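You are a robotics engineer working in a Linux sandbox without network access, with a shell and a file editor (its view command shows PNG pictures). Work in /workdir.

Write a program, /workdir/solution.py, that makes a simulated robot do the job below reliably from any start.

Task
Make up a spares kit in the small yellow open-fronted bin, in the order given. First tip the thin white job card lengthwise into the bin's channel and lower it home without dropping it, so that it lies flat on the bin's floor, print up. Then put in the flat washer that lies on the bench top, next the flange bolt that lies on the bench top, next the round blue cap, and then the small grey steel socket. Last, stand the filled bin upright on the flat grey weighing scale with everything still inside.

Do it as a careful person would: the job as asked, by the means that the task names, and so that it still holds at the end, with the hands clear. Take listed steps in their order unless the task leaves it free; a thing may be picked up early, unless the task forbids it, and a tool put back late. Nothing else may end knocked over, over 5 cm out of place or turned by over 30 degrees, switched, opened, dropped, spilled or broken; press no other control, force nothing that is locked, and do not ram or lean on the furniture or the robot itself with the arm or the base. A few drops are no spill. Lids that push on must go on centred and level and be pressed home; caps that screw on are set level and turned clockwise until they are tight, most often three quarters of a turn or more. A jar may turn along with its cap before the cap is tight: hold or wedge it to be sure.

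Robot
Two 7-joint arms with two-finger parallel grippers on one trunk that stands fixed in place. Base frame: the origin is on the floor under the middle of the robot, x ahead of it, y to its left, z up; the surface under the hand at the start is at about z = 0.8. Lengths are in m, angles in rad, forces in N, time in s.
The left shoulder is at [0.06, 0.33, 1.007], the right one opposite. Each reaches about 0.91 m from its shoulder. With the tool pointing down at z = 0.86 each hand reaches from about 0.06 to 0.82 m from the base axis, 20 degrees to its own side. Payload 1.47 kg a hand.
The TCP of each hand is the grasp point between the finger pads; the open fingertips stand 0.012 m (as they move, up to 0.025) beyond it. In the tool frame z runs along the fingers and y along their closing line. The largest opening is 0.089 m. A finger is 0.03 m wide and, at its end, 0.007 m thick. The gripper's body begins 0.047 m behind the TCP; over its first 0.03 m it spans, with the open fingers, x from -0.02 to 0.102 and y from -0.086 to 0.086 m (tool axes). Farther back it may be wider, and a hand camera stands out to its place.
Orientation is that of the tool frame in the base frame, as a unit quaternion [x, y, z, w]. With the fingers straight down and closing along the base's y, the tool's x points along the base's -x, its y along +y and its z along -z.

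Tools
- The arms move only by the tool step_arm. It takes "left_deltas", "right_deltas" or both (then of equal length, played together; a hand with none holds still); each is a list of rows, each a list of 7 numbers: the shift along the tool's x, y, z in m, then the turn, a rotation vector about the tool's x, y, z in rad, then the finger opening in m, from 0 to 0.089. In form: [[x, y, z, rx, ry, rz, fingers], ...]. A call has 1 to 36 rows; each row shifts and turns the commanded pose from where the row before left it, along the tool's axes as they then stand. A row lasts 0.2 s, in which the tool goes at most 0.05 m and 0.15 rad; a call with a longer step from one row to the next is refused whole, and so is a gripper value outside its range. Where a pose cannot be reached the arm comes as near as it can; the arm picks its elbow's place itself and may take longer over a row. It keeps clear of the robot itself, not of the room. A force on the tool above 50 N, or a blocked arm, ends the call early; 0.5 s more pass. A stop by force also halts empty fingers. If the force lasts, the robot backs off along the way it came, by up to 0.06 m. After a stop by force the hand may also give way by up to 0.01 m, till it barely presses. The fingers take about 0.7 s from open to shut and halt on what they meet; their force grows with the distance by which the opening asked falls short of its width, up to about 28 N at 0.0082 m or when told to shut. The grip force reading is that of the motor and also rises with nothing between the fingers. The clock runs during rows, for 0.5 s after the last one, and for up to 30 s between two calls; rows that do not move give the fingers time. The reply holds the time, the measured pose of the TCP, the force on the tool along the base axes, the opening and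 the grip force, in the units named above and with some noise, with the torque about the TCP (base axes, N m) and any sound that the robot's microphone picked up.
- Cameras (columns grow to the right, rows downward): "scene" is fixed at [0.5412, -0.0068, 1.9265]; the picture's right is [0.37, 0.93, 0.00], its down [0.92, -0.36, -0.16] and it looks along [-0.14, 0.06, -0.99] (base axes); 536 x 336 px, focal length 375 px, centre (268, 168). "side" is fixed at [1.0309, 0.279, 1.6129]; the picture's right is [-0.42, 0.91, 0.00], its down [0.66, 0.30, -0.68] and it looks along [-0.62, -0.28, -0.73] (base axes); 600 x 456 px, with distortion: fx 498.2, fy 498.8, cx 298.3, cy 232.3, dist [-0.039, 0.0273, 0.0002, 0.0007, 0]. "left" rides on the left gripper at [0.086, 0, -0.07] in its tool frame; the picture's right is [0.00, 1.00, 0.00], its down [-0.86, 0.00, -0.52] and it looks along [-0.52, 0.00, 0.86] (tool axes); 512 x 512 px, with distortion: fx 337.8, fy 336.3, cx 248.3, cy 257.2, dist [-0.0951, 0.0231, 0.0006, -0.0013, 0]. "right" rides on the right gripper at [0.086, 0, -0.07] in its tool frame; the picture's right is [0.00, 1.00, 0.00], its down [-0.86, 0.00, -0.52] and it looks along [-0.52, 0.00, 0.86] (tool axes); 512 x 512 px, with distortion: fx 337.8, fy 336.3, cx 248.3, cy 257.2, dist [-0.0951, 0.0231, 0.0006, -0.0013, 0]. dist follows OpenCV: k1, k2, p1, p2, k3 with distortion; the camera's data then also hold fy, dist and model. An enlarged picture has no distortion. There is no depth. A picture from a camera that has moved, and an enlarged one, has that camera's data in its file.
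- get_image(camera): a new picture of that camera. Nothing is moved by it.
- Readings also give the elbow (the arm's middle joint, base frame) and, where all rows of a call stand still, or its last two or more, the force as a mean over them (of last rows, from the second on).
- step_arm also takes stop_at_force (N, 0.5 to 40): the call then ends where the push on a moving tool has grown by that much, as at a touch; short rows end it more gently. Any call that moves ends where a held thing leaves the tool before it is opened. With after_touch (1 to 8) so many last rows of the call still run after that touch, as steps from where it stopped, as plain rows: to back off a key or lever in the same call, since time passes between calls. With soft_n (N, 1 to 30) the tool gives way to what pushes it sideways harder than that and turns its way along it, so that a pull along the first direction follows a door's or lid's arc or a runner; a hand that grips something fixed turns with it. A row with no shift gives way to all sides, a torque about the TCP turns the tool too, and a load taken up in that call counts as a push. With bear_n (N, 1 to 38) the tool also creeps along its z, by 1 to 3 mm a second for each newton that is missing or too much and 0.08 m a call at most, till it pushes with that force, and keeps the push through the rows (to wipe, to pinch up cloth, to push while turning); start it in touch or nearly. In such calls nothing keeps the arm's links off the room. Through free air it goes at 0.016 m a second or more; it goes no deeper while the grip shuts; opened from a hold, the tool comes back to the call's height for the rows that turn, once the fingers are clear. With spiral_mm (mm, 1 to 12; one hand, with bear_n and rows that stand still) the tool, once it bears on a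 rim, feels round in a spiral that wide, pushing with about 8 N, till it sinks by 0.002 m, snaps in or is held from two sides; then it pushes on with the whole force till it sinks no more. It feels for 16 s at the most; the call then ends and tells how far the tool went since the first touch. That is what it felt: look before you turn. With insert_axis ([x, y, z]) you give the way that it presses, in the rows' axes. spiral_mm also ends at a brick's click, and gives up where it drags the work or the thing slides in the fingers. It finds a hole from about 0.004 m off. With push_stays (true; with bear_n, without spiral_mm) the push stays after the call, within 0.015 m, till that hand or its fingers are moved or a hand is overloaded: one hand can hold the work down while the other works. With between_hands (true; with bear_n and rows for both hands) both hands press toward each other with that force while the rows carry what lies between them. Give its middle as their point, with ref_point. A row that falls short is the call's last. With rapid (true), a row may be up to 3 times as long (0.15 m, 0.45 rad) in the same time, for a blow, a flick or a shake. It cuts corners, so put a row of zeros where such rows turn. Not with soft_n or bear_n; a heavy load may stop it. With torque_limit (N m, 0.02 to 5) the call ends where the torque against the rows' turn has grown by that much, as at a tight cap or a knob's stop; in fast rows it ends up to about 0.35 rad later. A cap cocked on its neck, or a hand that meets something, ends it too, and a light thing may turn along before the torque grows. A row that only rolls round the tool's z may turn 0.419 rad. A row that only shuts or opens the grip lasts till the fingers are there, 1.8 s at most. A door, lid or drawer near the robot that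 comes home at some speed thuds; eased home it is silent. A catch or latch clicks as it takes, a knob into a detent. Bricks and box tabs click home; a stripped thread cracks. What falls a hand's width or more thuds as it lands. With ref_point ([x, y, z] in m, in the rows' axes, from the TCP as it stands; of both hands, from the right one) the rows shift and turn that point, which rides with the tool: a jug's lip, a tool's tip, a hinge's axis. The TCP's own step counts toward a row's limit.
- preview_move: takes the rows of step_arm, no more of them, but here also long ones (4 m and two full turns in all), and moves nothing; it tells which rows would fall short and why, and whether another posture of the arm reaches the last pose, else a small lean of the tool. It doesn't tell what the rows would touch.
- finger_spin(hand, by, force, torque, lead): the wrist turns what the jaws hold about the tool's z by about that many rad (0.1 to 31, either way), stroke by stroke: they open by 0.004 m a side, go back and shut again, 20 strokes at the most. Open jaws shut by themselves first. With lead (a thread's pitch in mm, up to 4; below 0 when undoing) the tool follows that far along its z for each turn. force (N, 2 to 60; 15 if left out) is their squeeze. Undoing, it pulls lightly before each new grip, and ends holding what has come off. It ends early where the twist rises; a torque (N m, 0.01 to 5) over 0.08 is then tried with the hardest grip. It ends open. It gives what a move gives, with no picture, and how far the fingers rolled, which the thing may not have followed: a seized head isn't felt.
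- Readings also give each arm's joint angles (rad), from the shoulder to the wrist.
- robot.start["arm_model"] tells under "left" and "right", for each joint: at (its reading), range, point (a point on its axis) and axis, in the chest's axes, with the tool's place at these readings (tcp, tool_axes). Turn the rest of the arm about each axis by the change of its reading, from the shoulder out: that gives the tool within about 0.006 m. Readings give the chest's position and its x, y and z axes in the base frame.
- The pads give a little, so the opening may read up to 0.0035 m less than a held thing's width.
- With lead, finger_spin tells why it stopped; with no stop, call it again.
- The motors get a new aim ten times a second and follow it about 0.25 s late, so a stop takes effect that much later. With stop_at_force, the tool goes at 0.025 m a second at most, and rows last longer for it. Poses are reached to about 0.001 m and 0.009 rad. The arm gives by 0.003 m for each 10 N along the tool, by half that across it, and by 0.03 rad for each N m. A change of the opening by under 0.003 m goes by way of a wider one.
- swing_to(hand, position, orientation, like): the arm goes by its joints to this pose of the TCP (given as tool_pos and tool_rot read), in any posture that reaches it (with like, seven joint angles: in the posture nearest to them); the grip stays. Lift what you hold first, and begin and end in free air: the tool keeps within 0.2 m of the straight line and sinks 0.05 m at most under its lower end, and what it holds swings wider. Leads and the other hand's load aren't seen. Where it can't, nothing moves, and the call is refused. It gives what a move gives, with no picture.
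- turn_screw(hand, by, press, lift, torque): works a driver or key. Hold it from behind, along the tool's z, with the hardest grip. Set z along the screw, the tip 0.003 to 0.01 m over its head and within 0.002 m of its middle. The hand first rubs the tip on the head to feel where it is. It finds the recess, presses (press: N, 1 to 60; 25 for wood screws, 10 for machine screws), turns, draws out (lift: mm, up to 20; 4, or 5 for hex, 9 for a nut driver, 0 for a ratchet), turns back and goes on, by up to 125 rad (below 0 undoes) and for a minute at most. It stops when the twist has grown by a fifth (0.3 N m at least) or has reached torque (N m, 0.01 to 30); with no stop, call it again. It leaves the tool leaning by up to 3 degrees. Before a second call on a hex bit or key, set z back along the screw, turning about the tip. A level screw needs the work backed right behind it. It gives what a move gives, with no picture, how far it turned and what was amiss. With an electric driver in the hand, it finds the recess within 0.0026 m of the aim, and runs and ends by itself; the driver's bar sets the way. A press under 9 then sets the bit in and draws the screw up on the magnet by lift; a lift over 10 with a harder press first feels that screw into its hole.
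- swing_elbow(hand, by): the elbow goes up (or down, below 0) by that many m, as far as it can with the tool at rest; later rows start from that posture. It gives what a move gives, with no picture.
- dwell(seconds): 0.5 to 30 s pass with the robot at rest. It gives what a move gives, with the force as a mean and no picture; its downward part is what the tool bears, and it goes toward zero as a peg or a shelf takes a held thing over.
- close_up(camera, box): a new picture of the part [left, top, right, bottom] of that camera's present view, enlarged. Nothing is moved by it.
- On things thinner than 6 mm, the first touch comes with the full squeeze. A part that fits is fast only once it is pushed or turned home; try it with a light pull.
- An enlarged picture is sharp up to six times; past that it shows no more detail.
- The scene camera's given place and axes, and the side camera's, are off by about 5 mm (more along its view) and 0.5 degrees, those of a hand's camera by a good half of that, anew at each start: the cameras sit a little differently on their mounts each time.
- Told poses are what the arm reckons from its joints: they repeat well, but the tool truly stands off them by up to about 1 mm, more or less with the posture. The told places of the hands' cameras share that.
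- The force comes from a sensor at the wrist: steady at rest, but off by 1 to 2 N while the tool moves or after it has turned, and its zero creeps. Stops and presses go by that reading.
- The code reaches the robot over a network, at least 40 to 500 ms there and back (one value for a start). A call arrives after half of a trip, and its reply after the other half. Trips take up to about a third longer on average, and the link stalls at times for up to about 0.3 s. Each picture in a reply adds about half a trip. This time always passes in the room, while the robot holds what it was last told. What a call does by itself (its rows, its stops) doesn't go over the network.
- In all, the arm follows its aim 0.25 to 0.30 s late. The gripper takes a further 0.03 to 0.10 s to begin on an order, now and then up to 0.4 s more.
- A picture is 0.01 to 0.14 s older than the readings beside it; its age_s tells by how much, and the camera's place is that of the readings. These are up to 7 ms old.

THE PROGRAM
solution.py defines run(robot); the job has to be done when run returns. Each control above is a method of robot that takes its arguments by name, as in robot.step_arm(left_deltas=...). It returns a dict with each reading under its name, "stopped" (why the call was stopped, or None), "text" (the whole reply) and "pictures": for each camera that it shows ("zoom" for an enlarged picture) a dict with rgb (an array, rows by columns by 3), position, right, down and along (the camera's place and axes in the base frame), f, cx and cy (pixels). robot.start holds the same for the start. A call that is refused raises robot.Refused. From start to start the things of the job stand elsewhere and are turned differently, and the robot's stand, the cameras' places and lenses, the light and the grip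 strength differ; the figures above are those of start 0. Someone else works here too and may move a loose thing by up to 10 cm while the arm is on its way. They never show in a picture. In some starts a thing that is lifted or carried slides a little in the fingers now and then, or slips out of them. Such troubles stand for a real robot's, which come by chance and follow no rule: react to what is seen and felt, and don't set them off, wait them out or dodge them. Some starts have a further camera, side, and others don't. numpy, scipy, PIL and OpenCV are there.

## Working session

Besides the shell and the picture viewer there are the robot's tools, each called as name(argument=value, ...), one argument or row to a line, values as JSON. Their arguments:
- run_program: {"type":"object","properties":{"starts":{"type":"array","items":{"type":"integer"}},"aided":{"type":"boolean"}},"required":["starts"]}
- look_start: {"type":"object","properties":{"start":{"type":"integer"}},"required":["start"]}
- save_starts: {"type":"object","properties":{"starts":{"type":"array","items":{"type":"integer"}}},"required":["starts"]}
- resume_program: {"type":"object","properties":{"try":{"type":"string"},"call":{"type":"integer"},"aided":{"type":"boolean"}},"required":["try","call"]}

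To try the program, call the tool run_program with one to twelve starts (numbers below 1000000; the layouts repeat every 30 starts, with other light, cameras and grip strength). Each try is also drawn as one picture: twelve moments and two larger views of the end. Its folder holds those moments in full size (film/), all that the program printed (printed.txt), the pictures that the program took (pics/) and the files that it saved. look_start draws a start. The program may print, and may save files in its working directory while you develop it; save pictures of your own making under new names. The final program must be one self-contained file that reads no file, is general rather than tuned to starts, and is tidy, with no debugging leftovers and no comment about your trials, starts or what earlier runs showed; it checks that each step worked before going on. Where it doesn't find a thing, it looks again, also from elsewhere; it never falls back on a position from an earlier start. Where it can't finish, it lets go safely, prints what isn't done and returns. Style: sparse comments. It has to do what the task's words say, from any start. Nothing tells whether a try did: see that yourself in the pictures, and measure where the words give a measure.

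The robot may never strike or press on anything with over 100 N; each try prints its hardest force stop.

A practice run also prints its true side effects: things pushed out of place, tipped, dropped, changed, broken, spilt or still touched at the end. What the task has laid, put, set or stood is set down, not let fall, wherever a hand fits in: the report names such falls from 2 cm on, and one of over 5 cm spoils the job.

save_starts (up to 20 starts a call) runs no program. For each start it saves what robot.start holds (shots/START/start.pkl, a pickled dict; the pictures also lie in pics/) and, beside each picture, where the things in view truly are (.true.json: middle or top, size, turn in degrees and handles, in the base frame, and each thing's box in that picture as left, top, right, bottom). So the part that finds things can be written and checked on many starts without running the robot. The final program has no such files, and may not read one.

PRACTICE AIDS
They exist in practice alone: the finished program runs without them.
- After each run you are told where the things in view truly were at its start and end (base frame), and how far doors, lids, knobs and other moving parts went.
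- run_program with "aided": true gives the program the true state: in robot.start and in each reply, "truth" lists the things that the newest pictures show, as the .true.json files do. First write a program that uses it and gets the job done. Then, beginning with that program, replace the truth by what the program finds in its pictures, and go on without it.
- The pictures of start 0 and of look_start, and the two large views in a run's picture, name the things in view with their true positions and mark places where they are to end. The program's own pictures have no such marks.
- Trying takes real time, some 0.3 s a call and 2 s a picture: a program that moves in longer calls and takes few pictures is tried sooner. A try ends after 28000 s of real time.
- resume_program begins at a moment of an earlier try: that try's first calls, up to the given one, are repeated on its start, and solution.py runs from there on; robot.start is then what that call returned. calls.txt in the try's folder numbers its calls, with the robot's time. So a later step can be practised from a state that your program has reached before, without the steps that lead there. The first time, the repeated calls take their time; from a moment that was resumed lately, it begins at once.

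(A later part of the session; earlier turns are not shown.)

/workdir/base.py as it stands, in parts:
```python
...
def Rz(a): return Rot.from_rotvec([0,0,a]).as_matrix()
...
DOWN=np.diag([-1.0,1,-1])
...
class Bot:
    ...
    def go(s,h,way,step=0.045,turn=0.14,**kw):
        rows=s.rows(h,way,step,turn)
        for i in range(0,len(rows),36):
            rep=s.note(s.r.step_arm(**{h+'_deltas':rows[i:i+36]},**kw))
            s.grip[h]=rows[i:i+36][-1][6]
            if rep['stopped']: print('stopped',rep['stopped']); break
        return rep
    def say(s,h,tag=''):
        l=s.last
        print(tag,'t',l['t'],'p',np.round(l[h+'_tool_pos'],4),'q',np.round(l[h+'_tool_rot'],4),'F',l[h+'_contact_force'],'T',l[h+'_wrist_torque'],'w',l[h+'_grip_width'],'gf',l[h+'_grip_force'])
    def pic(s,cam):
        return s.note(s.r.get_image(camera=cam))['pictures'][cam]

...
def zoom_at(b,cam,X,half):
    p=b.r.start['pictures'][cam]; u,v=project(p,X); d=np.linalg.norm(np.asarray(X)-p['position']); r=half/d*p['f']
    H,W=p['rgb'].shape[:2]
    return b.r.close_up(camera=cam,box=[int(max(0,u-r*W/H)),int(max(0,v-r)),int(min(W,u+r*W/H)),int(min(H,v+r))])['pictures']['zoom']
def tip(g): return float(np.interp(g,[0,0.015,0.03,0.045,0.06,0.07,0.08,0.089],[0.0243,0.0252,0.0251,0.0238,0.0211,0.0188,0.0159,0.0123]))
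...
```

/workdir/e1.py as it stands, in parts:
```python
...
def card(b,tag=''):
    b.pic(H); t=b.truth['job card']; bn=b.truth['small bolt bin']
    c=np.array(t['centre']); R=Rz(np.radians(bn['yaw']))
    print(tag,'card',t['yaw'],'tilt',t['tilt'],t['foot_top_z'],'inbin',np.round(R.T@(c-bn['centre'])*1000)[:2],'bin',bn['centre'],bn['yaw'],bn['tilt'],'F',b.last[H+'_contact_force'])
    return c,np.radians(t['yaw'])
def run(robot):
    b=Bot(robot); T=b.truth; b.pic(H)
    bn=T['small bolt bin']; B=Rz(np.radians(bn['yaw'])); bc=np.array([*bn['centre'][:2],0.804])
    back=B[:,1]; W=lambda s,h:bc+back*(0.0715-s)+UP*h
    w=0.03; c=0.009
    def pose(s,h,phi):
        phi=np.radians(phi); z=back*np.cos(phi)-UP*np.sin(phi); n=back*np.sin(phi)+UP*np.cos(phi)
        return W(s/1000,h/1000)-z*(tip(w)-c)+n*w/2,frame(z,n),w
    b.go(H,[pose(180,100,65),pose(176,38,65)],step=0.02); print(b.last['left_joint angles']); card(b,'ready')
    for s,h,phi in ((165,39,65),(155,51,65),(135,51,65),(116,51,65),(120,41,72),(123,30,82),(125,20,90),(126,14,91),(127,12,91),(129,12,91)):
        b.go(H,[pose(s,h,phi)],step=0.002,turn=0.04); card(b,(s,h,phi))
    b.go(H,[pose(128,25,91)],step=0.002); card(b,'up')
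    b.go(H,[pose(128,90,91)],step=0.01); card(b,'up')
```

View /workdir/v/a.png

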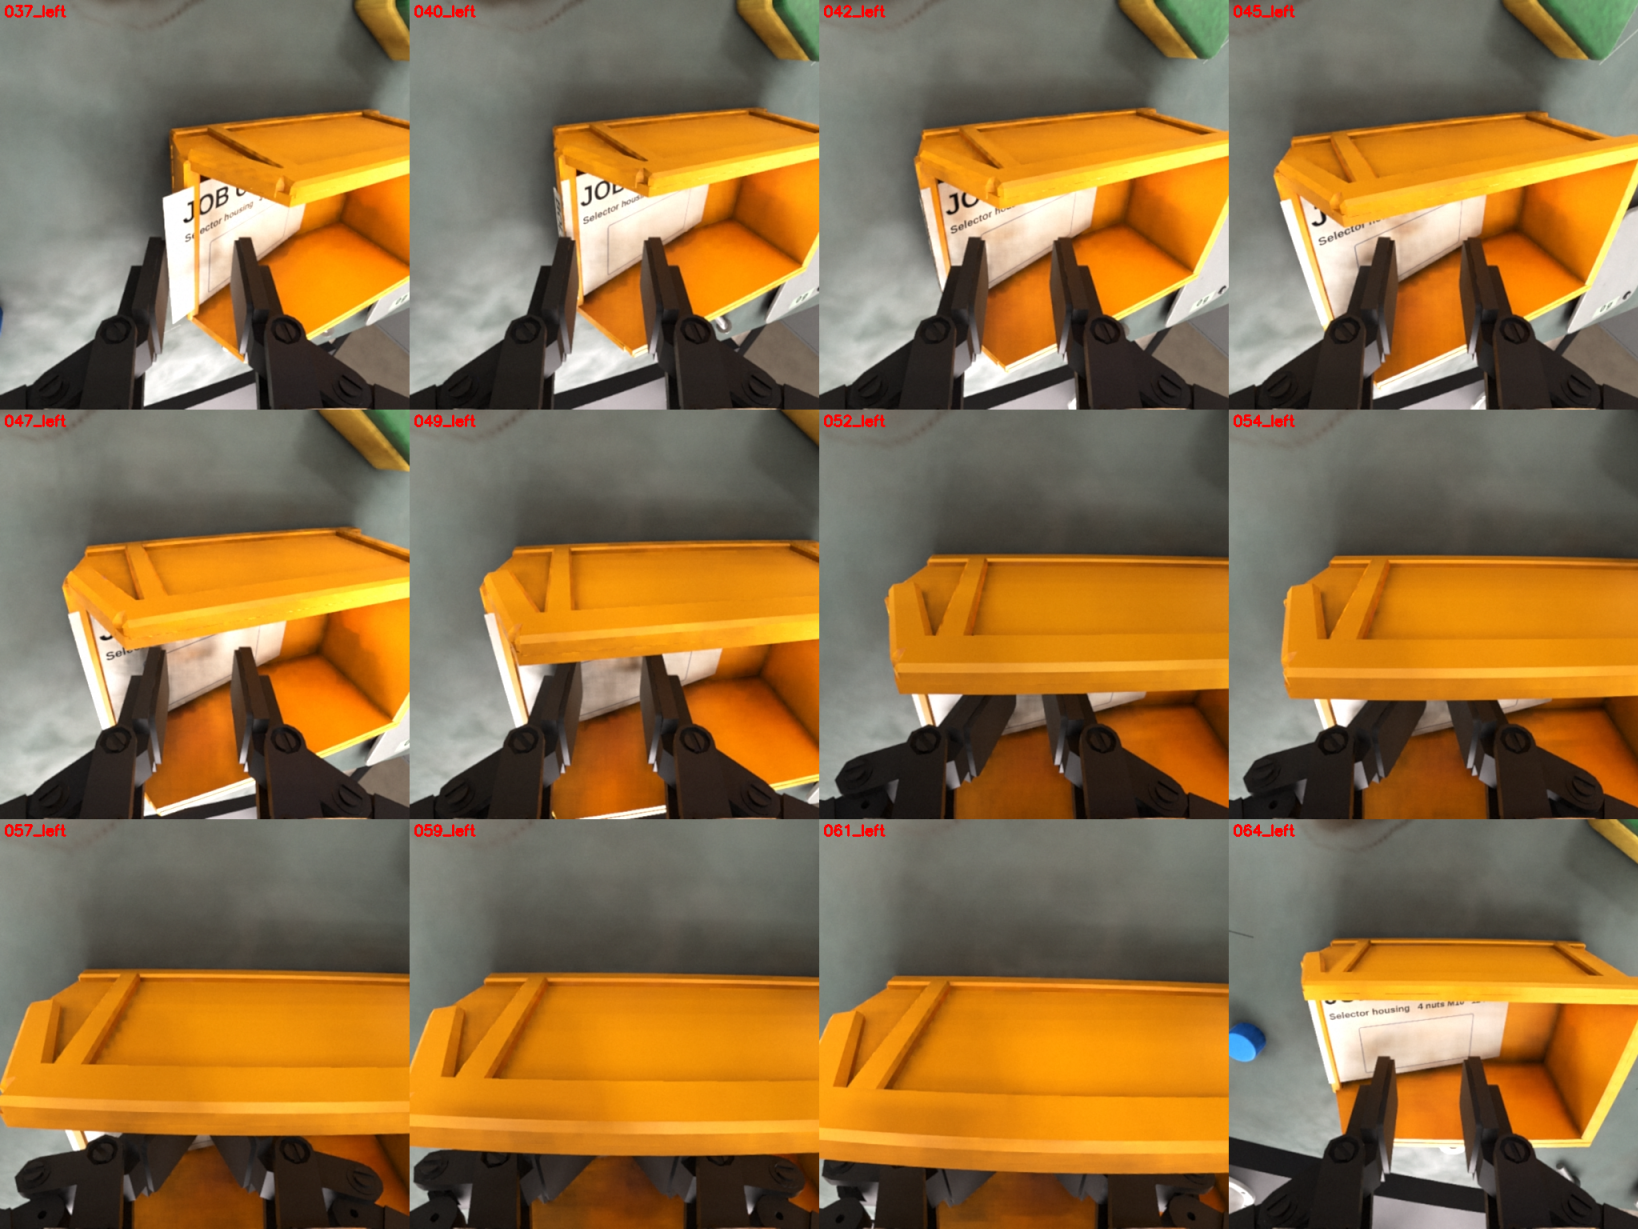

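```bash
cd /workdir; python3 - <<'E'
s=open('e1.py').read()
s=s.replace("w=0.03; c=0.009","w=0.03; c=0.011")
s=s.replace("[pose(180,100,65),pose(176,38,65)]","[pose(185,100,42),pose(182,37,42)]")
s=s.replace("((165,39,65),(155,51,65),(135,51,65),(116,51,65),(120,41,72),(123,30,82),(125,20,90),(126,14,91),(127,12,91),(129,12,91))","((166,38,42),(158,50,42),(135,50,42),(116.5,50,42),(116.5,50,65),(120,41,72),(123,30,82),(125,20,90),(126,14,91),(127,13,91),(129,13,91))")
s=s.replace("card(b,(s,h,phi))","card(b,(s,h,phi))\n        if b.last[H+'_contact_force'][2]>6: break")
open('e1.py','w').write(s)
E
cat base.py e1.py > solution.py
```

```text
(no output)
```

resume_program(
  try="014_start8",
  call=24,
  aided=true,
)

```text
start 8: the program ran to its end; ended at 76 s after 29 calls; force stops 0; side effects: none; picture: runs/016_start8/film.png
truly, at the start (base frame, m): job card middle [0.395, 0.119, 0.8], turned 0.0 degrees; small bolt bin top [0.593, 0.038, 0.804], turned -163.0 degrees; washer middle [0.431, 0.01, 0.801], turned -152.0 degrees; flange bolt middle [0.418, -0.135, 0.808], turned 142.0 degrees; new breather cap middle [0.507, 0.212, 0.808], turned 26.0 degrees; socket middle [0.704, 0.145, 0.814], turned 148.0 degrees; small bolt bin middle [0.592, 0.04, 0.837], turned -163.0 degrees; bench scale middle [0.515, -0.3, 0.809], turned -74.0 degrees; bench scale tare button middle [0.448, -0.377, 0.819], slid to -0.0 (shut 0.0, open 0.002)
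truly, at the end (base frame, m): job card middle [0.596, 0.027, 0.804], turned -73.0 degrees; small bolt bin top [0.593, 0.037, 0.804], turned -163.0 degrees; washer middle [0.431, 0.01, 0.801], turned -152.0 degrees; flange bolt middle [0.418, -0.135, 0.808], turned 142.0 degrees; new breather cap middle [0.507, 0.212, 0.808], turned 26.0 degrees; socket middle [0.704, 0.145, 0.814], turned 148.0 degrees; small bolt bin middle [0.593, 0.039, 0.837], turned -163.0 degrees; bench scale middle [0.515, -0.3, 0.809], turned -74.0 degrees; sponge middle [0.75, 0.0, 0.816]; bronze bush middle [0.87, 0.15, 0.815], turned -90.0 degrees; bronze bush middle [0.878, 0.095, 0.815], turned -90.0 degrees; bench scale tare button middle [0.448, -0.377, 0.819], slid to -0.0 (shut 0.0, open 0.002); left bench drawer middle [0.544, 0.3, 0.675], slid to 0.0 (shut 0.0, open 0.38); bronze bush middle [0.886, 0.04, 0.815], turned -90.0 degrees; rubber stamp middle [0.68, -0.269, 0.839], turned -90.0 degrees; spare battery pack middle [0.91, -0.189, 0.829], turned -82.0 degrees
truly, parts that move: bench scale tare button slides from 0 (shut) to 2 (open) mm: -0 at the start, -0 to -0 on the way, -0 at the end; left bench drawer slides from 0 (shut) to 380 (open) mm: 0 at the start, 0 to 0 on the way, 0 at the end
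[0.279, 0.257, -0.152, 2.206, 1.337, 0.803, -0.616]
ready card -73.0 tilt 17 [0.804, 0.842] inbin [ -0. -34.] bin [0.592, 0.04, 0.837] -163.0 0 F [-0.6, -1.3, 0.4]
(166, 38, 42) card -73.0 tilt 17 [0.804, 0.842] inbin [ -0. -34.] bin [0.592, 0.04, 0.837] -163.0 0 F [-0.8, -1.3, 0.5]
(158, 50, 42) card -73.0 tilt 23 [0.804, 0.853] inbin [  0. -27.] bin [0.592, 0.04, 0.837] -163.0 0 F [-0.7, -1.4, 0.3]
(135, 50, 42) card -73.0 tilt 22 [0.804, 0.851] inbin [ 1. -1.] bin [0.592, 0.04, 0.837] -163.0 0 F [-0.8, -1.1, 0.5]
(116.5, 50, 42) card -73.0 tilt 21 [0.804, 0.851] inbin [ 1. 17.] bin [0.592, 0.04, 0.837] -163.0 0 F [-0.8, -1.4, 0.3]
(116.5, 50, 65) card -73.0 tilt 20 [0.804, 0.848] inbin [ 1. 16.] bin [0.593, 0.039, 0.837] -163.0 0 F [-0.4, -1.5, 0.6]
(120, 41, 72) card -73.0 tilt 0 [0.804, 0.804] inbin [-0. 13.] bin [0.593, 0.039, 0.837] -163.0 0 F [-0.7, -1.3, 0.7]
(123, 30, 82) card -73.0 tilt 0 [0.804, 0.804] inbin [-0. 13.] bin [0.593, 0.039, 0.837] -163.0 0 F [-0.6, -1.5, 0.8]
(125, 20, 90) card -73.0 tilt 0 [0.804, 0.804] inbin [-0. 13.] bin [0.593, 0.039, 0.837] -163.0 0 F [-0.3, -1.2, 0.8]
(126, 14, 91) card -73.0 tilt 0 [0.804, 0.804] inbin [-0. 13.] bin [0.593, 0.039, 0.837] -163.0 0 F [-0.5, -1.3, 0.9]
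(127, 13, 91) card -73.0 tilt 0 [0.804, 0.804] inbin [-0. 13.] bin [0.593, 0.039, 0.837] -163.0 0 F [-0.5, -1.3, 0.7]
(129, 13, 91) card -73.0 tilt 0 [0.804, 0.804] inbin [ 1. 12.] bin [0.593, 0.039, 0.837] -163.0 0 F [-0.5, -1.3, 0.7]
up card -73.0 tilt 0 [0.804, 0.804] inbin [ 1. 12.] bin [0.593, 0.039, 0.837] -163.0 0 F [-0.5, -1.4, 0.6]
up card -73.0 tilt 0 [0.804, 0.804] inbin [ 1. 12.] bin [0.593, 0.039, 0.837] -163.0 0 F [-0.5, -1.3, 0.6]
```

```bash
cd /workdir; cat > e1.py <<'E'
H='left'
def run(robot):
    b=Bot(robot); T=b.truth
    b.go('right',[((0.3,-0.35,1.1),DOWN)])
    def binf():
        b.pic('side'); bn=T['small bolt bin']; return np.array([*bn['centre'][:2],0.8]),Rz(np.radians(bn['yaw']))
    c,B=binf()
    b.go(H,[(c+[0,0,0.15],DOWN,0.0)])
    for name,ax,dist,h in (('x+',(1,0),0.036,0.012),('x-',(-1,0),0.036,0.012),('back',(0,1),0.068,0.012),('front lo',(0,-1),0.066,0.007),('front hi',(0,-1),0.070,0.028)):
        d=B@np.array([*ax,0]); R=(B@DOWN) if ax[0] else Rz(np.pi/2)@B@DOWN
        z=np.array([0,0,h+tip(0)])
        b.go(H,[(c+[0,0,0.12],R,0.0),(c+z,R)],step=0.02)
        b.go(H,[(c+z+d*(dist-0.015),R),(c+z+d*dist,R,None,8),(None,None,None,2)],step=0.01); p=b.pose(H)[0]
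        c1,B=binf(); print(name,'wall at',(p-c1)@d+0.015,'moved',(c1-c)@d,b.last[H+'_contact_force'])
        c=c1; b.go(H,[(c+z,R),(c+[0,0,0.12],R)],step=0.02)
    R=Rz(np.pi/2)@B@DOWN
    for x,y in ((0,-0.085),(0.047,-0.085),(0.047,-0.07),(0.047,0)):
        P=c+B@np.array([x,y,0])
        b.go(H,[(P+[0,0,0.11],R)]); b.go(H,[(P+[0,0,0.04],R)],step=0.004,stop_at_force=1.5); print(x,y,'top',b.pose(H)[0][2]-tip(0))
        b.go(H,[(P+[0,0,0.12],R)]); c,B=binf()
    P=c+B@np.array([0.046,0.003,0])
    b.go(H,[(P+[0,0,0.12],R,0.03),(P+[0,0,0.072],R,0.03)],step=0.02); b.go(H,[(None,None,0.0,4)]); b.say(H)
    b.go(H,[(P+[0,0,0.12],R)],step=0.01); b.say(H); binf(); print(T['small bolt bin'])
    zoom_at(b,'side',c+[0,0,0.09],0.09)
E
cat base.py e1.py > solution.py
```

```text
(no output)
```

run_program(
  starts=[23],
  aided=true,
)

```text
start 23: the program ran to its end; ended at 76 s after 44 calls; force stops 0; side effects: bolt bin is still touched; picture: runs/017_start23/film.png
truly, at the start (base frame, m): job card middle [0.357, 0.356, 0.8], turned -98.0 degrees; small bolt bin top [0.506, 0.024, 0.804], turned -17.0 degrees; washer middle [0.401, 0.001, 0.801], turned 171.0 degrees; flange bolt middle [0.365, 0.139, 0.808], turned -1.0 degrees; new breather cap middle [0.34, 0.062, 0.808], turned 163.0 degrees; socket middle [0.449, 0.3, 0.814], turned 113.0 degrees; small bolt bin middle [0.505, 0.022, 0.837], turned -17.0 degrees; bench scale middle [0.349, -0.242, 0.809], turned -50.0 degrees
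truly, at the end (base frame, m): job card middle [0.357, 0.356, 0.8], turned -98.0 degrees; small bolt bin top [0.503, 0.029, 0.851], turned -18.0 degrees; washer middle [0.401, 0.001, 0.801], turned 171.0 degrees; flange bolt middle [0.365, 0.139, 0.808], turned -1.0 degrees; new breather cap middle [0.34, 0.062, 0.808], turned 163.0 degrees; socket middle [0.449, 0.3, 0.814], turned 113.0 degrees; small bolt bin middle [0.502, 0.027, 0.885], turned -18.0 degrees; bench scale middle [0.349, -0.242, 0.809], turned -50.0 degrees; sponge middle [0.65, 0.0, 0.816]; bronze bush middle [0.786, 0.04, 0.815], turned -90.0 degrees; bronze bush middle [0.778, 0.095, 0.815], turned -90.0 degrees; bronze bush middle [0.77, 0.15, 0.815], turned -90.0 degrees; bench scale tare button middle [0.319, -0.34, 0.819], slid to -0.0 (shut 0.0, open 0.002); rubber stamp middle [0.548, -0.3, 0.839], turned -90.0 degrees; spare battery pack middle [0.778, -0.22, 0.829], turned -82.0 degrees; front right nut middle [0.784, 0.278, 0.929], turned -90.0 degrees
truly, parts that move: bench scale tare button slides from 0 (shut) to 2 (open) mm: -0 at the start, -0 to -0 on the way, -0 at the end; nutrunner trigger slides from 0 (shut) to 4 (open) mm: -0 at the start, -0 to -0 on the way, -0 at the end; left bench drawer slides from 0 (shut) to 380 (open) mm: 0 at the start, 0 to 0 on the way, 0 at the end
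x+ wall at 0.0434619314039317 moved 0.008527553161872502 [0.2, 0.1, 0.9]
x- wall at 0.04407873382449427 moved 0.007280106583202238 [0.5, 0.2, 0.9]
back wall at 0.015148624538607016 moved 0.06476676761764538 [-2.3, -3.6, 10.5]
front lo wall at 0.017807398335256408 moved 0.05918731836545682 [1.5, 7.5, 24.3]
front hi wall at 0.07481045078491466 moved 0.011158898504377129 [-0.8, 0.9, -2.9]
stopped stopped in row 15 (left hand): the force on the tool changed by as much as was asked; the commanded pose now lies on the row's line, as far along as the tool got
0 -0.085 top 0.836
stopped stopped in row 14 (left hand): the force on the tool changed by as much as was asked; the commanded pose now lies on the row's line, as far along as the tool got
0.047 -0.085 top 0.841
stopped stopped in row 5 (left hand): the force on the tool changed by as much as was asked; the commanded pose now lies on the row's line, as far along as the tool got
0.047 -0.07 top 0.8751
stopped stopped in row 5 (left hand): the force on the tool changed by as much as was asked; the commanded pose now lies on the row's line, as far along as the tool got
0.047 0 top 0.8751
 t 73.1 p [0.5469 0.0149 0.8723] q [-0.589  0.808  0.001  0.   ] F [0.1, -0.2, 0.0] T [0.09, -0.05, -0.02] w 0.004 gf 26.2
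 t 74.9 p [0.5472 0.0152 0.92  ] q [-0.589  0.808  0.     0.   ] F [0.1, 0.1, -1.3] T [-0.03, -0.04, 0.0] w 0.004 gf 25.8
{'name': 'small bolt bin', 'centre': [0.502, 0.027, 0.885], 'size': [0.097, 0.161, 0.075], 'yaw': -18.0, 'tilt': 0, 'foot_top_z': [0.847, 0.923]}
```

```bash
cd /workdir; D=$(ls -d runs/* | tail -1); grep -v "^stopped" $D/printed.txt | cut -c1-220
```

```text
x+ wall at 0.0434619314039317 moved 0.008527553161872502 [0.2, 0.1, 0.9]
x- wall at 0.04407873382449427 moved 0.007280106583202238 [0.5, 0.2, 0.9]
back wall at 0.015148624538607016 moved 0.06476676761764538 [-2.3, -3.6, 10.5]
front lo wall at 0.017807398335256408 moved 0.05918731836545682 [1.5, 7.5, 24.3]
front hi wall at 0.07481045078491466 moved 0.011158898504377129 [-0.8, 0.9, -2.9]
0 -0.085 top 0.836
0.047 -0.085 top 0.841
0.047 -0.07 top 0.8751
0.047 0 top 0.8751
 t 73.1 p [0.5469 0.0149 0.8723] q [-0.589  0.808  0.001  0.   ] F [0.1, -0.2, 0.0] T [0.09, -0.05, -0.02] w 0.004 gf 26.2
 t 74.9 p [0.5472 0.0152 0.92  ] q [-0.589  0.808  0.     0.   ] F [0.1, 0.1, -1.3] T [-0.03, -0.04, 0.0] w 0.004 gf 25.8
{'name': 'small bolt bin', 'centre': [0.502, 0.027, 0.885], 'size': [0.097, 0.161, 0.075], 'yaw': -18.0, 'tilt': 0, 'foot_top_z': [0.847, 0.923]}
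```

```bash
cd /workdir
mkdir -p src; cat > src/10_geometry.py <<'E'
"""Make up the spares kit in the yellow bin and stand the bin on the scale."""
import itertools

import cv2
import numpy as np
from scipy import ndimage
from scipy.optimize import least_squares
from scipy.spatial.transform import Rotation

UP = np.array([0.0, 0.0, 1.0])
DOWN = np.diag([-1.0, 1.0, -1.0])
BENCH = 0.8
OPEN = 0.089
HANDS = ("left", "right")

CARD_L, CARD_W = 0.127, 0.076
# The bin's own y runs from its open front to its back wall.
BIN_HALF = np.array([0.0485, 0.0805])
BIN_INNER = np.array([0.0445, 0.0765])
BIN_FLOOR, BIN_LIP, BIN_RIM = 0.004, 0.036, 0.075
SCALE_HALF, SCALE_TOP = np.array([0.085, 0.110]), 0.018


class Failed(Exception):
    """A step of the job can't be done."""


def unit(v):
    v = np.asarray(v, float)
    return v / np.linalg.norm(v, axis=-1, keepdims=True)


def wrap(angle, period=2 * np.pi):
    return (angle + period / 2) % period - period / 2


def turn(rotvec):
    return Rotation.from_rotvec(rotvec).as_matrix()


def rotvec(matrix):
    return Rotation.from_matrix(matrix).as_rotvec()


def rz(angle):
    c, s = np.cos(angle), np.sin(angle)
    return np.array([[c, -s, 0.0], [s, c, 0.0], [0.0, 0.0, 1.0]])


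def heading(angle):
    return np.array([np.cos(angle), np.sin(angle), 0.0])


def at(xy, height):
    """The point at this height over the bench."""
    return np.array([xy[0], xy[1], BENCH + height])


def place(pose, local):
    """Points given in the frame of a thing at pose (x, y, yaw), heights over the bench."""
    return np.asarray(local, float) @ rz(pose[2]).T + at(pose, 0.0)


def local(pose, points):
    return (np.asarray(points, float) - at(pose, 0.0)) @ rz(pose[2])


def tool_frame(yaw, pitch=0.0):
    """Fingers down, the camera looking towards yaw; pitch swings the tips back under the camera."""
    return rz(yaw) @ turn([0.0, pitch, 0.0]) @ DOWN


def yaw_and_lean(rot):
    axis = np.cross(-UP, rot[:, 2])
    lean = axis / np.sinc(np.arccos(np.clip(-rot[2, 2], -1, 1)) / np.pi)
    upright = turn(-lean) @ rot
    return np.arctan2(-upright[1, 0], -upright[0, 0]), lean


def tip_reach(opening):
    """How far the fingertips stand beyond the TCP."""
    return float(np.interp(opening, [0, 0.015, 0.03, 0.045, 0.06, 0.07, 0.08, 0.089],
                           [0.0243, 0.0252, 0.0251, 0.0238, 0.0211, 0.0188, 0.0159, 0.0123]))


E
cat > src/20_kin.py <<'E'
class Kinematics:
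    """One arm's joints, for batches of poses."""

    def __init__(self, start, hand):
        model = start["arm_model"][hand]
        chest = np.array(start["chest axes"], float).T
        origin = np.array(start["chest position"], float)
        self.zero = np.array(model["at"], float)
        self.low, self.high = np.array(model["range"], float).T
        self.points = np.array(model["point"]) @ chest.T + origin
        self.axes = unit(np.array(model["axis"]) @ chest.T)
        self.tcp = chest @ np.array(model["tcp"]) + origin
        self.tool = Rotation.from_matrix(chest @ np.array(model["tool_axes"]).T).as_matrix()
        self.cross = np.array([np.cross(np.eye(3), a) for a in self.axes])
        self.side = np.sign(self.points[0, 1])

    def forward(self, q):
        rot = np.tile(np.eye(3), (len(q), 1, 1))
        shift = np.zeros((len(q), 3))
        points, axes = np.empty((2, len(q), 7, 3))
        for j, k in enumerate(self.cross):
            points[:, j] = rot @ self.points[j] + shift
            axes[:, j] = rot @ self.axes[j]
            a = (q[:, j] - self.zero[j])[:, None, None]
            rot = rot @ (np.eye(3) + np.sin(a) * k + (1 - np.cos(a)) * (k @ k))
            shift = points[:, j] - rot @ self.points[j]
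        return rot @ self.tcp + shift, rot @ self.tool, points, axes

    def follow(self, q, pos, rot, rounds, relax=0.0):
        """Joints near q that reach the poses, and the miss. The last joint is left unbounded."""
        q = np.array(q, float)
        for i in range(rounds):
            p, r, points, axes = self.forward(q)
            miss = np.hstack([pos - p, 0.3 * rotvec(rot @ r.transpose(0, 2, 1))])
            jac = np.concatenate([np.cross(axes, p[:, None] - points), 0.3 * axes], 2)
            drift = np.zeros_like(q)
            if i < rounds - 4:
                drift[:, [2, 4]] = -relax * q[:, [2, 4]]
            wanted = miss - np.einsum("nji,nj->ni", jac, drift)
            square = jac.transpose(0, 2, 1) @ jac + 4e-4 * np.eye(6)
            step = drift + (jac @ np.linalg.solve(square, wanted[..., None]))[..., 0]
            q += step / np.maximum(1, np.abs(step).max(1, keepdims=True) / 0.4)
            q[:, :6] = np.clip(q[:, :6], self.low[:6], self.high[:6])
        return q, np.linalg.norm(miss, axis=1)

    def natural(self, pos, rot):
        """Elbow-up joints for the poses, and the miss."""
        wrist = pos - 0.24 * rot[:, :, 2] - self.points[0]
        q = np.tile([0.0, 0.0, 0.0, 1.6, 0.0, 1.6, 0.0], (len(pos), 1))
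        ahead = self.forward(q[:1])[0][0] - self.points[0]
        bearing = np.arctan2(wrist[:, 1], wrist[:, 0]) - np.arctan2(ahead[1], ahead[0])
        q[:, 0] = wrap(bearing * self.axes[0, 2])
        _, r, _, axes = self.forward(q)
        q[:, 6] = np.einsum("ni,ni->n", rotvec(rot @ r.transpose(0, 2, 1)), axes[:, 6])
        q, miss = self.follow(q, pos, rot, 30, relax=0.15)
        q[:, 6] = wrap(q[:, 6])
        return q, miss
E
cat > g.py <<'E'
exec(open('src/10_geometry.py').read()+open('src/20_kin.py').read())
import pickle,time
np.set_printoptions(suppress=True,linewidth=200,precision=2)
st=pickle.load(open('shots/0/start.pkl','rb'))
for h in HANDS:
    K=Kinematics(st,h)
    q=np.array([[0,0,0,a,0,1.6,0] for a in (0,0.5,1,1.6,2,2.5,2.8,3.1)]); p,r,pts,ax=K.forward(q)
    print(h,p[3],r[3][:,2],pts[3],np.linalg.norm(pts[:,4]-pts[:,0],axis=1))
    P=np.array([[x,y*K.side,0.825] for x,y in ((0.25,0.35),(0.35,0.2),(0.5,0.25),(0.7,0.1),(0.75,0.5),(0.5,-0.2))]); R=np.array([DOWN]*len(P))
    t=time.time(); q,m=K.natural(P,R); print(q,m*1000,time.time()-t)
K=Kinematics(st,'left')
print(K.forward(np.array([[2.094, -0.483, -1.883, 2.271, -0.646, 0.829, -2.494]]))[:2])
E
python3 g.py
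```

```text
left [0.52 0.33 1.12] [-0.06  0.   -1.  ] [[0.06 0.33 1.01]
 [0.06 0.33 1.01]
 [0.06 0.33 1.3 ]
 [0.11 0.33 1.3 ]
 [0.46 0.33 1.37]
 [0.46 0.33 1.37]
 [0.53 0.33 1.27]] [0.64 0.65 0.62 0.54 0.45 0.33 0.24 0.15]
[[-0.1  -0.91  0.    3.16 -0.    0.89  3.04]
 [ 0.42 -0.25 -0.    2.77  0.    0.63 -2.72]
 [ 0.18  0.15  0.    2.31  0.    0.68 -2.96]
 [ 0.34  0.9   0.    1.12  0.    1.13 -2.8 ]
 [-0.24  1.09  0.    0.77  0.    1.28  2.9 ]
 [ 0.88  0.94  0.    1.04  0.    1.16 -2.26]] [4.2 0.  0.  0.  0.  0. ] 0.007429361343383789
right [ 0.52 -0.33  1.12] [-0.06  0.   -1.  ] [[ 0.06 -0.33  1.01]
 [ 0.06 -0.33  1.01]
 [ 0.06 -0.33  1.3 ]
 [ 0.11 -0.33  1.3 ]
 [ 0.46 -0.33  1.37]
 [ 0.46 -0.33  1.37]
 [ 0.53 -0.33  1.27]] [0.64 0.65 0.62 0.54 0.45 0.33 0.24 0.15]
[[-0.11 -0.91 -0.    3.16  0.    0.89  3.04]
 [ 0.42 -0.25 -0.    2.77 -0.    0.63 -2.72]
 [ 0.18  0.15 -0.    2.31 -0.    0.68 -2.96]
 [ 0.35  0.9  -0.    1.12 -0.    1.13 -2.8 ]
 [-0.24  1.09 -0.    0.77 -0.    1.28  2.9 ]
 [ 0.88  0.94 -0.    1.04 -0.    1.16 -2.26]] [4.09 0.   0.   0.   0.   0.  ] 0.007136344909667969
(array([[0.5 , 0.25, 0.82]]), array([[[-1., -0., -0.],
        [-0.,  1.,  0.],
        [ 0.,  0., -1.]]]))
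```

```bash
cd /workdir; ls; ls runs; cat src/*.py
```

```text
base.py
e1.py
g.py
m.py
montage.py
pics
runs
shots
show_truth.py
solution.py
src
start0
v
003_start0
004_start0
005_start0
006_start0
007_start0
008_start8
009_start4
010_start12
011_start12
012_start12
013_start12
014_start8
015_start8
016_start8
017_start23
"""Make up the spares kit in the yellow bin and stand the bin on the scale."""
import itertools

import cv2
import numpy as np
from scipy import ndimage
from scipy.optimize import least_squares
from scipy.spatial.transform import Rotation

UP = np.array([0.0, 0.0, 1.0])
DOWN = np.diag([-1.0, 1.0, -1.0])
BENCH = 0.8
OPEN = 0.089
HANDS = ("left", "right")

CARD_L, CARD_W = 0.127, 0.076
# The bin's own y runs from its open front to its back wall.
BIN_HALF = np.array([0.0485, 0.0805])
BIN_INNER = np.array([0.0445, 0.0765])
BIN_FLOOR, BIN_LIP, BIN_RIM = 0.004, 0.036, 0.075
SCALE_HALF, SCALE_TOP = np.array([0.085, 0.110]), 0.018


class Failed(Exception):
    """A step of the job can't be done."""


def unit(v):
    v = np.asarray(v, float)
    return v / np.linalg.norm(v, axis=-1, keepdims=True)


def wrap(angle, period=2 * np.pi):
    return (angle + period / 2) % period - period / 2


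def turn(rotvec):
    return Rotation.from_rotvec(rotvec).as_matrix()


def rotvec(matrix):
    return Rotation.from_matrix(matrix).as_rotvec()


def rz(angle):
    c, s = np.cos(angle), np.sin(angle)
    return np.array([[c, -s, 0.0], [s, c, 0.0], [0.0, 0.0, 1.0]])


def heading(angle):
    return np.array([np.cos(angle), np.sin(angle), 0.0])


def at(xy, height):
    """The point at this height over the bench."""
    return np.array([xy[0], xy[1], BENCH + height])


def place(pose, local):
    """Points given in the frame of a thing at pose (x, y, yaw), heights over the bench."""
    return np.asarray(local, float) @ rz(pose[2]).T + at(pose, 0.0)


def local(pose, points):
    return (np.asarray(points, float) - at(pose, 0.0)) @ rz(pose[2])


def tool_frame(yaw, pitch=0.0):
    """Fingers down, the camera looking towards yaw; pitch swings the tips back under the camera."""
    return rz(yaw) @ turn([0.0, pitch, 0.0]) @ DOWN


def yaw_and_lean(rot):
    axis = np.cross(-UP, rot[:, 2])
    lean = axis / np.sinc(np.arccos(np.clip(-rot[2, 2], -1, 1)) / np.pi)
    upright = turn(-lean) @ rot
    return np.arctan2(-upright[1, 0], -upright[0, 0]), lean


def tip_reach(opening):
    """How far the fingertips stand beyond the TCP."""
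    return float(np.interp(opening, [0, 0.015, 0.03, 0.045, 0.06, 0.07, 0.08, 0.089],
                           [0.0243, 0.0252, 0.0251, 0.0238, 0.0211, 0.0188, 0.0159, 0.0123]))


class Kinematics:
    """One arm's joints, for batches of poses."""

    def __init__(self, start, hand):
        model = start["arm_model"][hand]
        chest = np.array(start["chest axes"], float).T
        origin = np.array(start["chest position"], float)
        self.zero = np.array(model["at"], float)
        self.low, self.high = np.array(model["range"], float).T
        self.points = np.array(model["point"]) @ chest.T + origin
        self.axes = unit(np.array(model["axis"]) @ chest.T)
        self.tcp = chest @ np.array(model["tcp"]) + origin
        self.tool = Rotation.from_matrix(chest @ np.array(model["tool_axes"]).T).as_matrix()
        self.cross = np.array([np.cross(np.eye(3), a) for a in self.axes])
        self.side = np.sign(self.points[0, 1])

    def forward(self, q):
        rot = np.tile(np.eye(3), (len(q), 1, 1))
        shift = np.zeros((len(q), 3))
        points, axes = np.empty((2, len(q), 7, 3))
        for j, k in enumerate(self.cross):
            points[:, j] = rot @ self.points[j] + shift
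            axes[:, j] = rot @ self.axes[j]
            a = (q[:, j] - self.zero[j])[:, None, None]
            rot = rot @ (np.eye(3) + np.sin(a) * k + (1 - np.cos(a)) * (k @ k))
            shift = points[:, j] - rot @ self.points[j]
        return rot @ self.tcp + shift, rot @ self.tool, points, axes

    def follow(self, q, pos, rot, rounds, relax=0.0):
        """Joints near q that reach the poses, and the miss. The last joint is left unbounded."""
        q = np.array(q, float)
        for i in range(rounds):
            p, r, points, axes = self.forward(q)
            miss = np.hstack([pos - p, 0.3 * rotvec(rot @ r.transpose(0, 2, 1))])
            jac = np.concatenate([np.cross(axes, p[:, None] - points), 0.3 * axes], 2)
            drift = np.zeros_like(q)
            if i < rounds - 4:
                drift[:, [2, 4]] = -relax * q[:, [2, 4]]
            wanted = miss - np.einsum("nji,nj->ni", jac, drift)
            square = jac.transpose(0, 2, 1) @ jac + 4e-4 * np.eye(6)
            step = drift + (jac @ np.linalg.solve(square, wanted[..., None]))[..., 0]
            q += step / np.maximum(1, np.abs(step).max(1, keepdims=True) / 0.4)
            q[:, :6] = np.clip(q[:, :6], self.low[:6], self.high[:6])
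        return q, np.linalg.norm(miss, axis=1)

    def natural(self, pos, rot):
        """Elbow-up joints for the poses, and the miss."""
        wrist = pos - 0.24 * rot[:, :, 2] - self.points[0]
        q = np.tile([0.0, 0.0, 0.0, 1.6, 0.0, 1.6, 0.0], (len(pos), 1))
        ahead = self.forward(q[:1])[0][0] - self.points[0]
        bearing = np.arctan2(wrist[:, 1], wrist[:, 0]) - np.arctan2(ahead[1], ahead[0])
        q[:, 0] = wrap(bearing * self.axes[0, 2])
        _, r, _, axes = self.forward(q)
        q[:, 6] = np.einsum("ni,ni->n", rotvec(rot @ r.transpose(0, 2, 1)), axes[:, 6])
        q, miss = self.follow(q, pos, rot, 30, relax=0.15)
        q[:, 6] = wrap(q[:, 6])
        return q, miss
```

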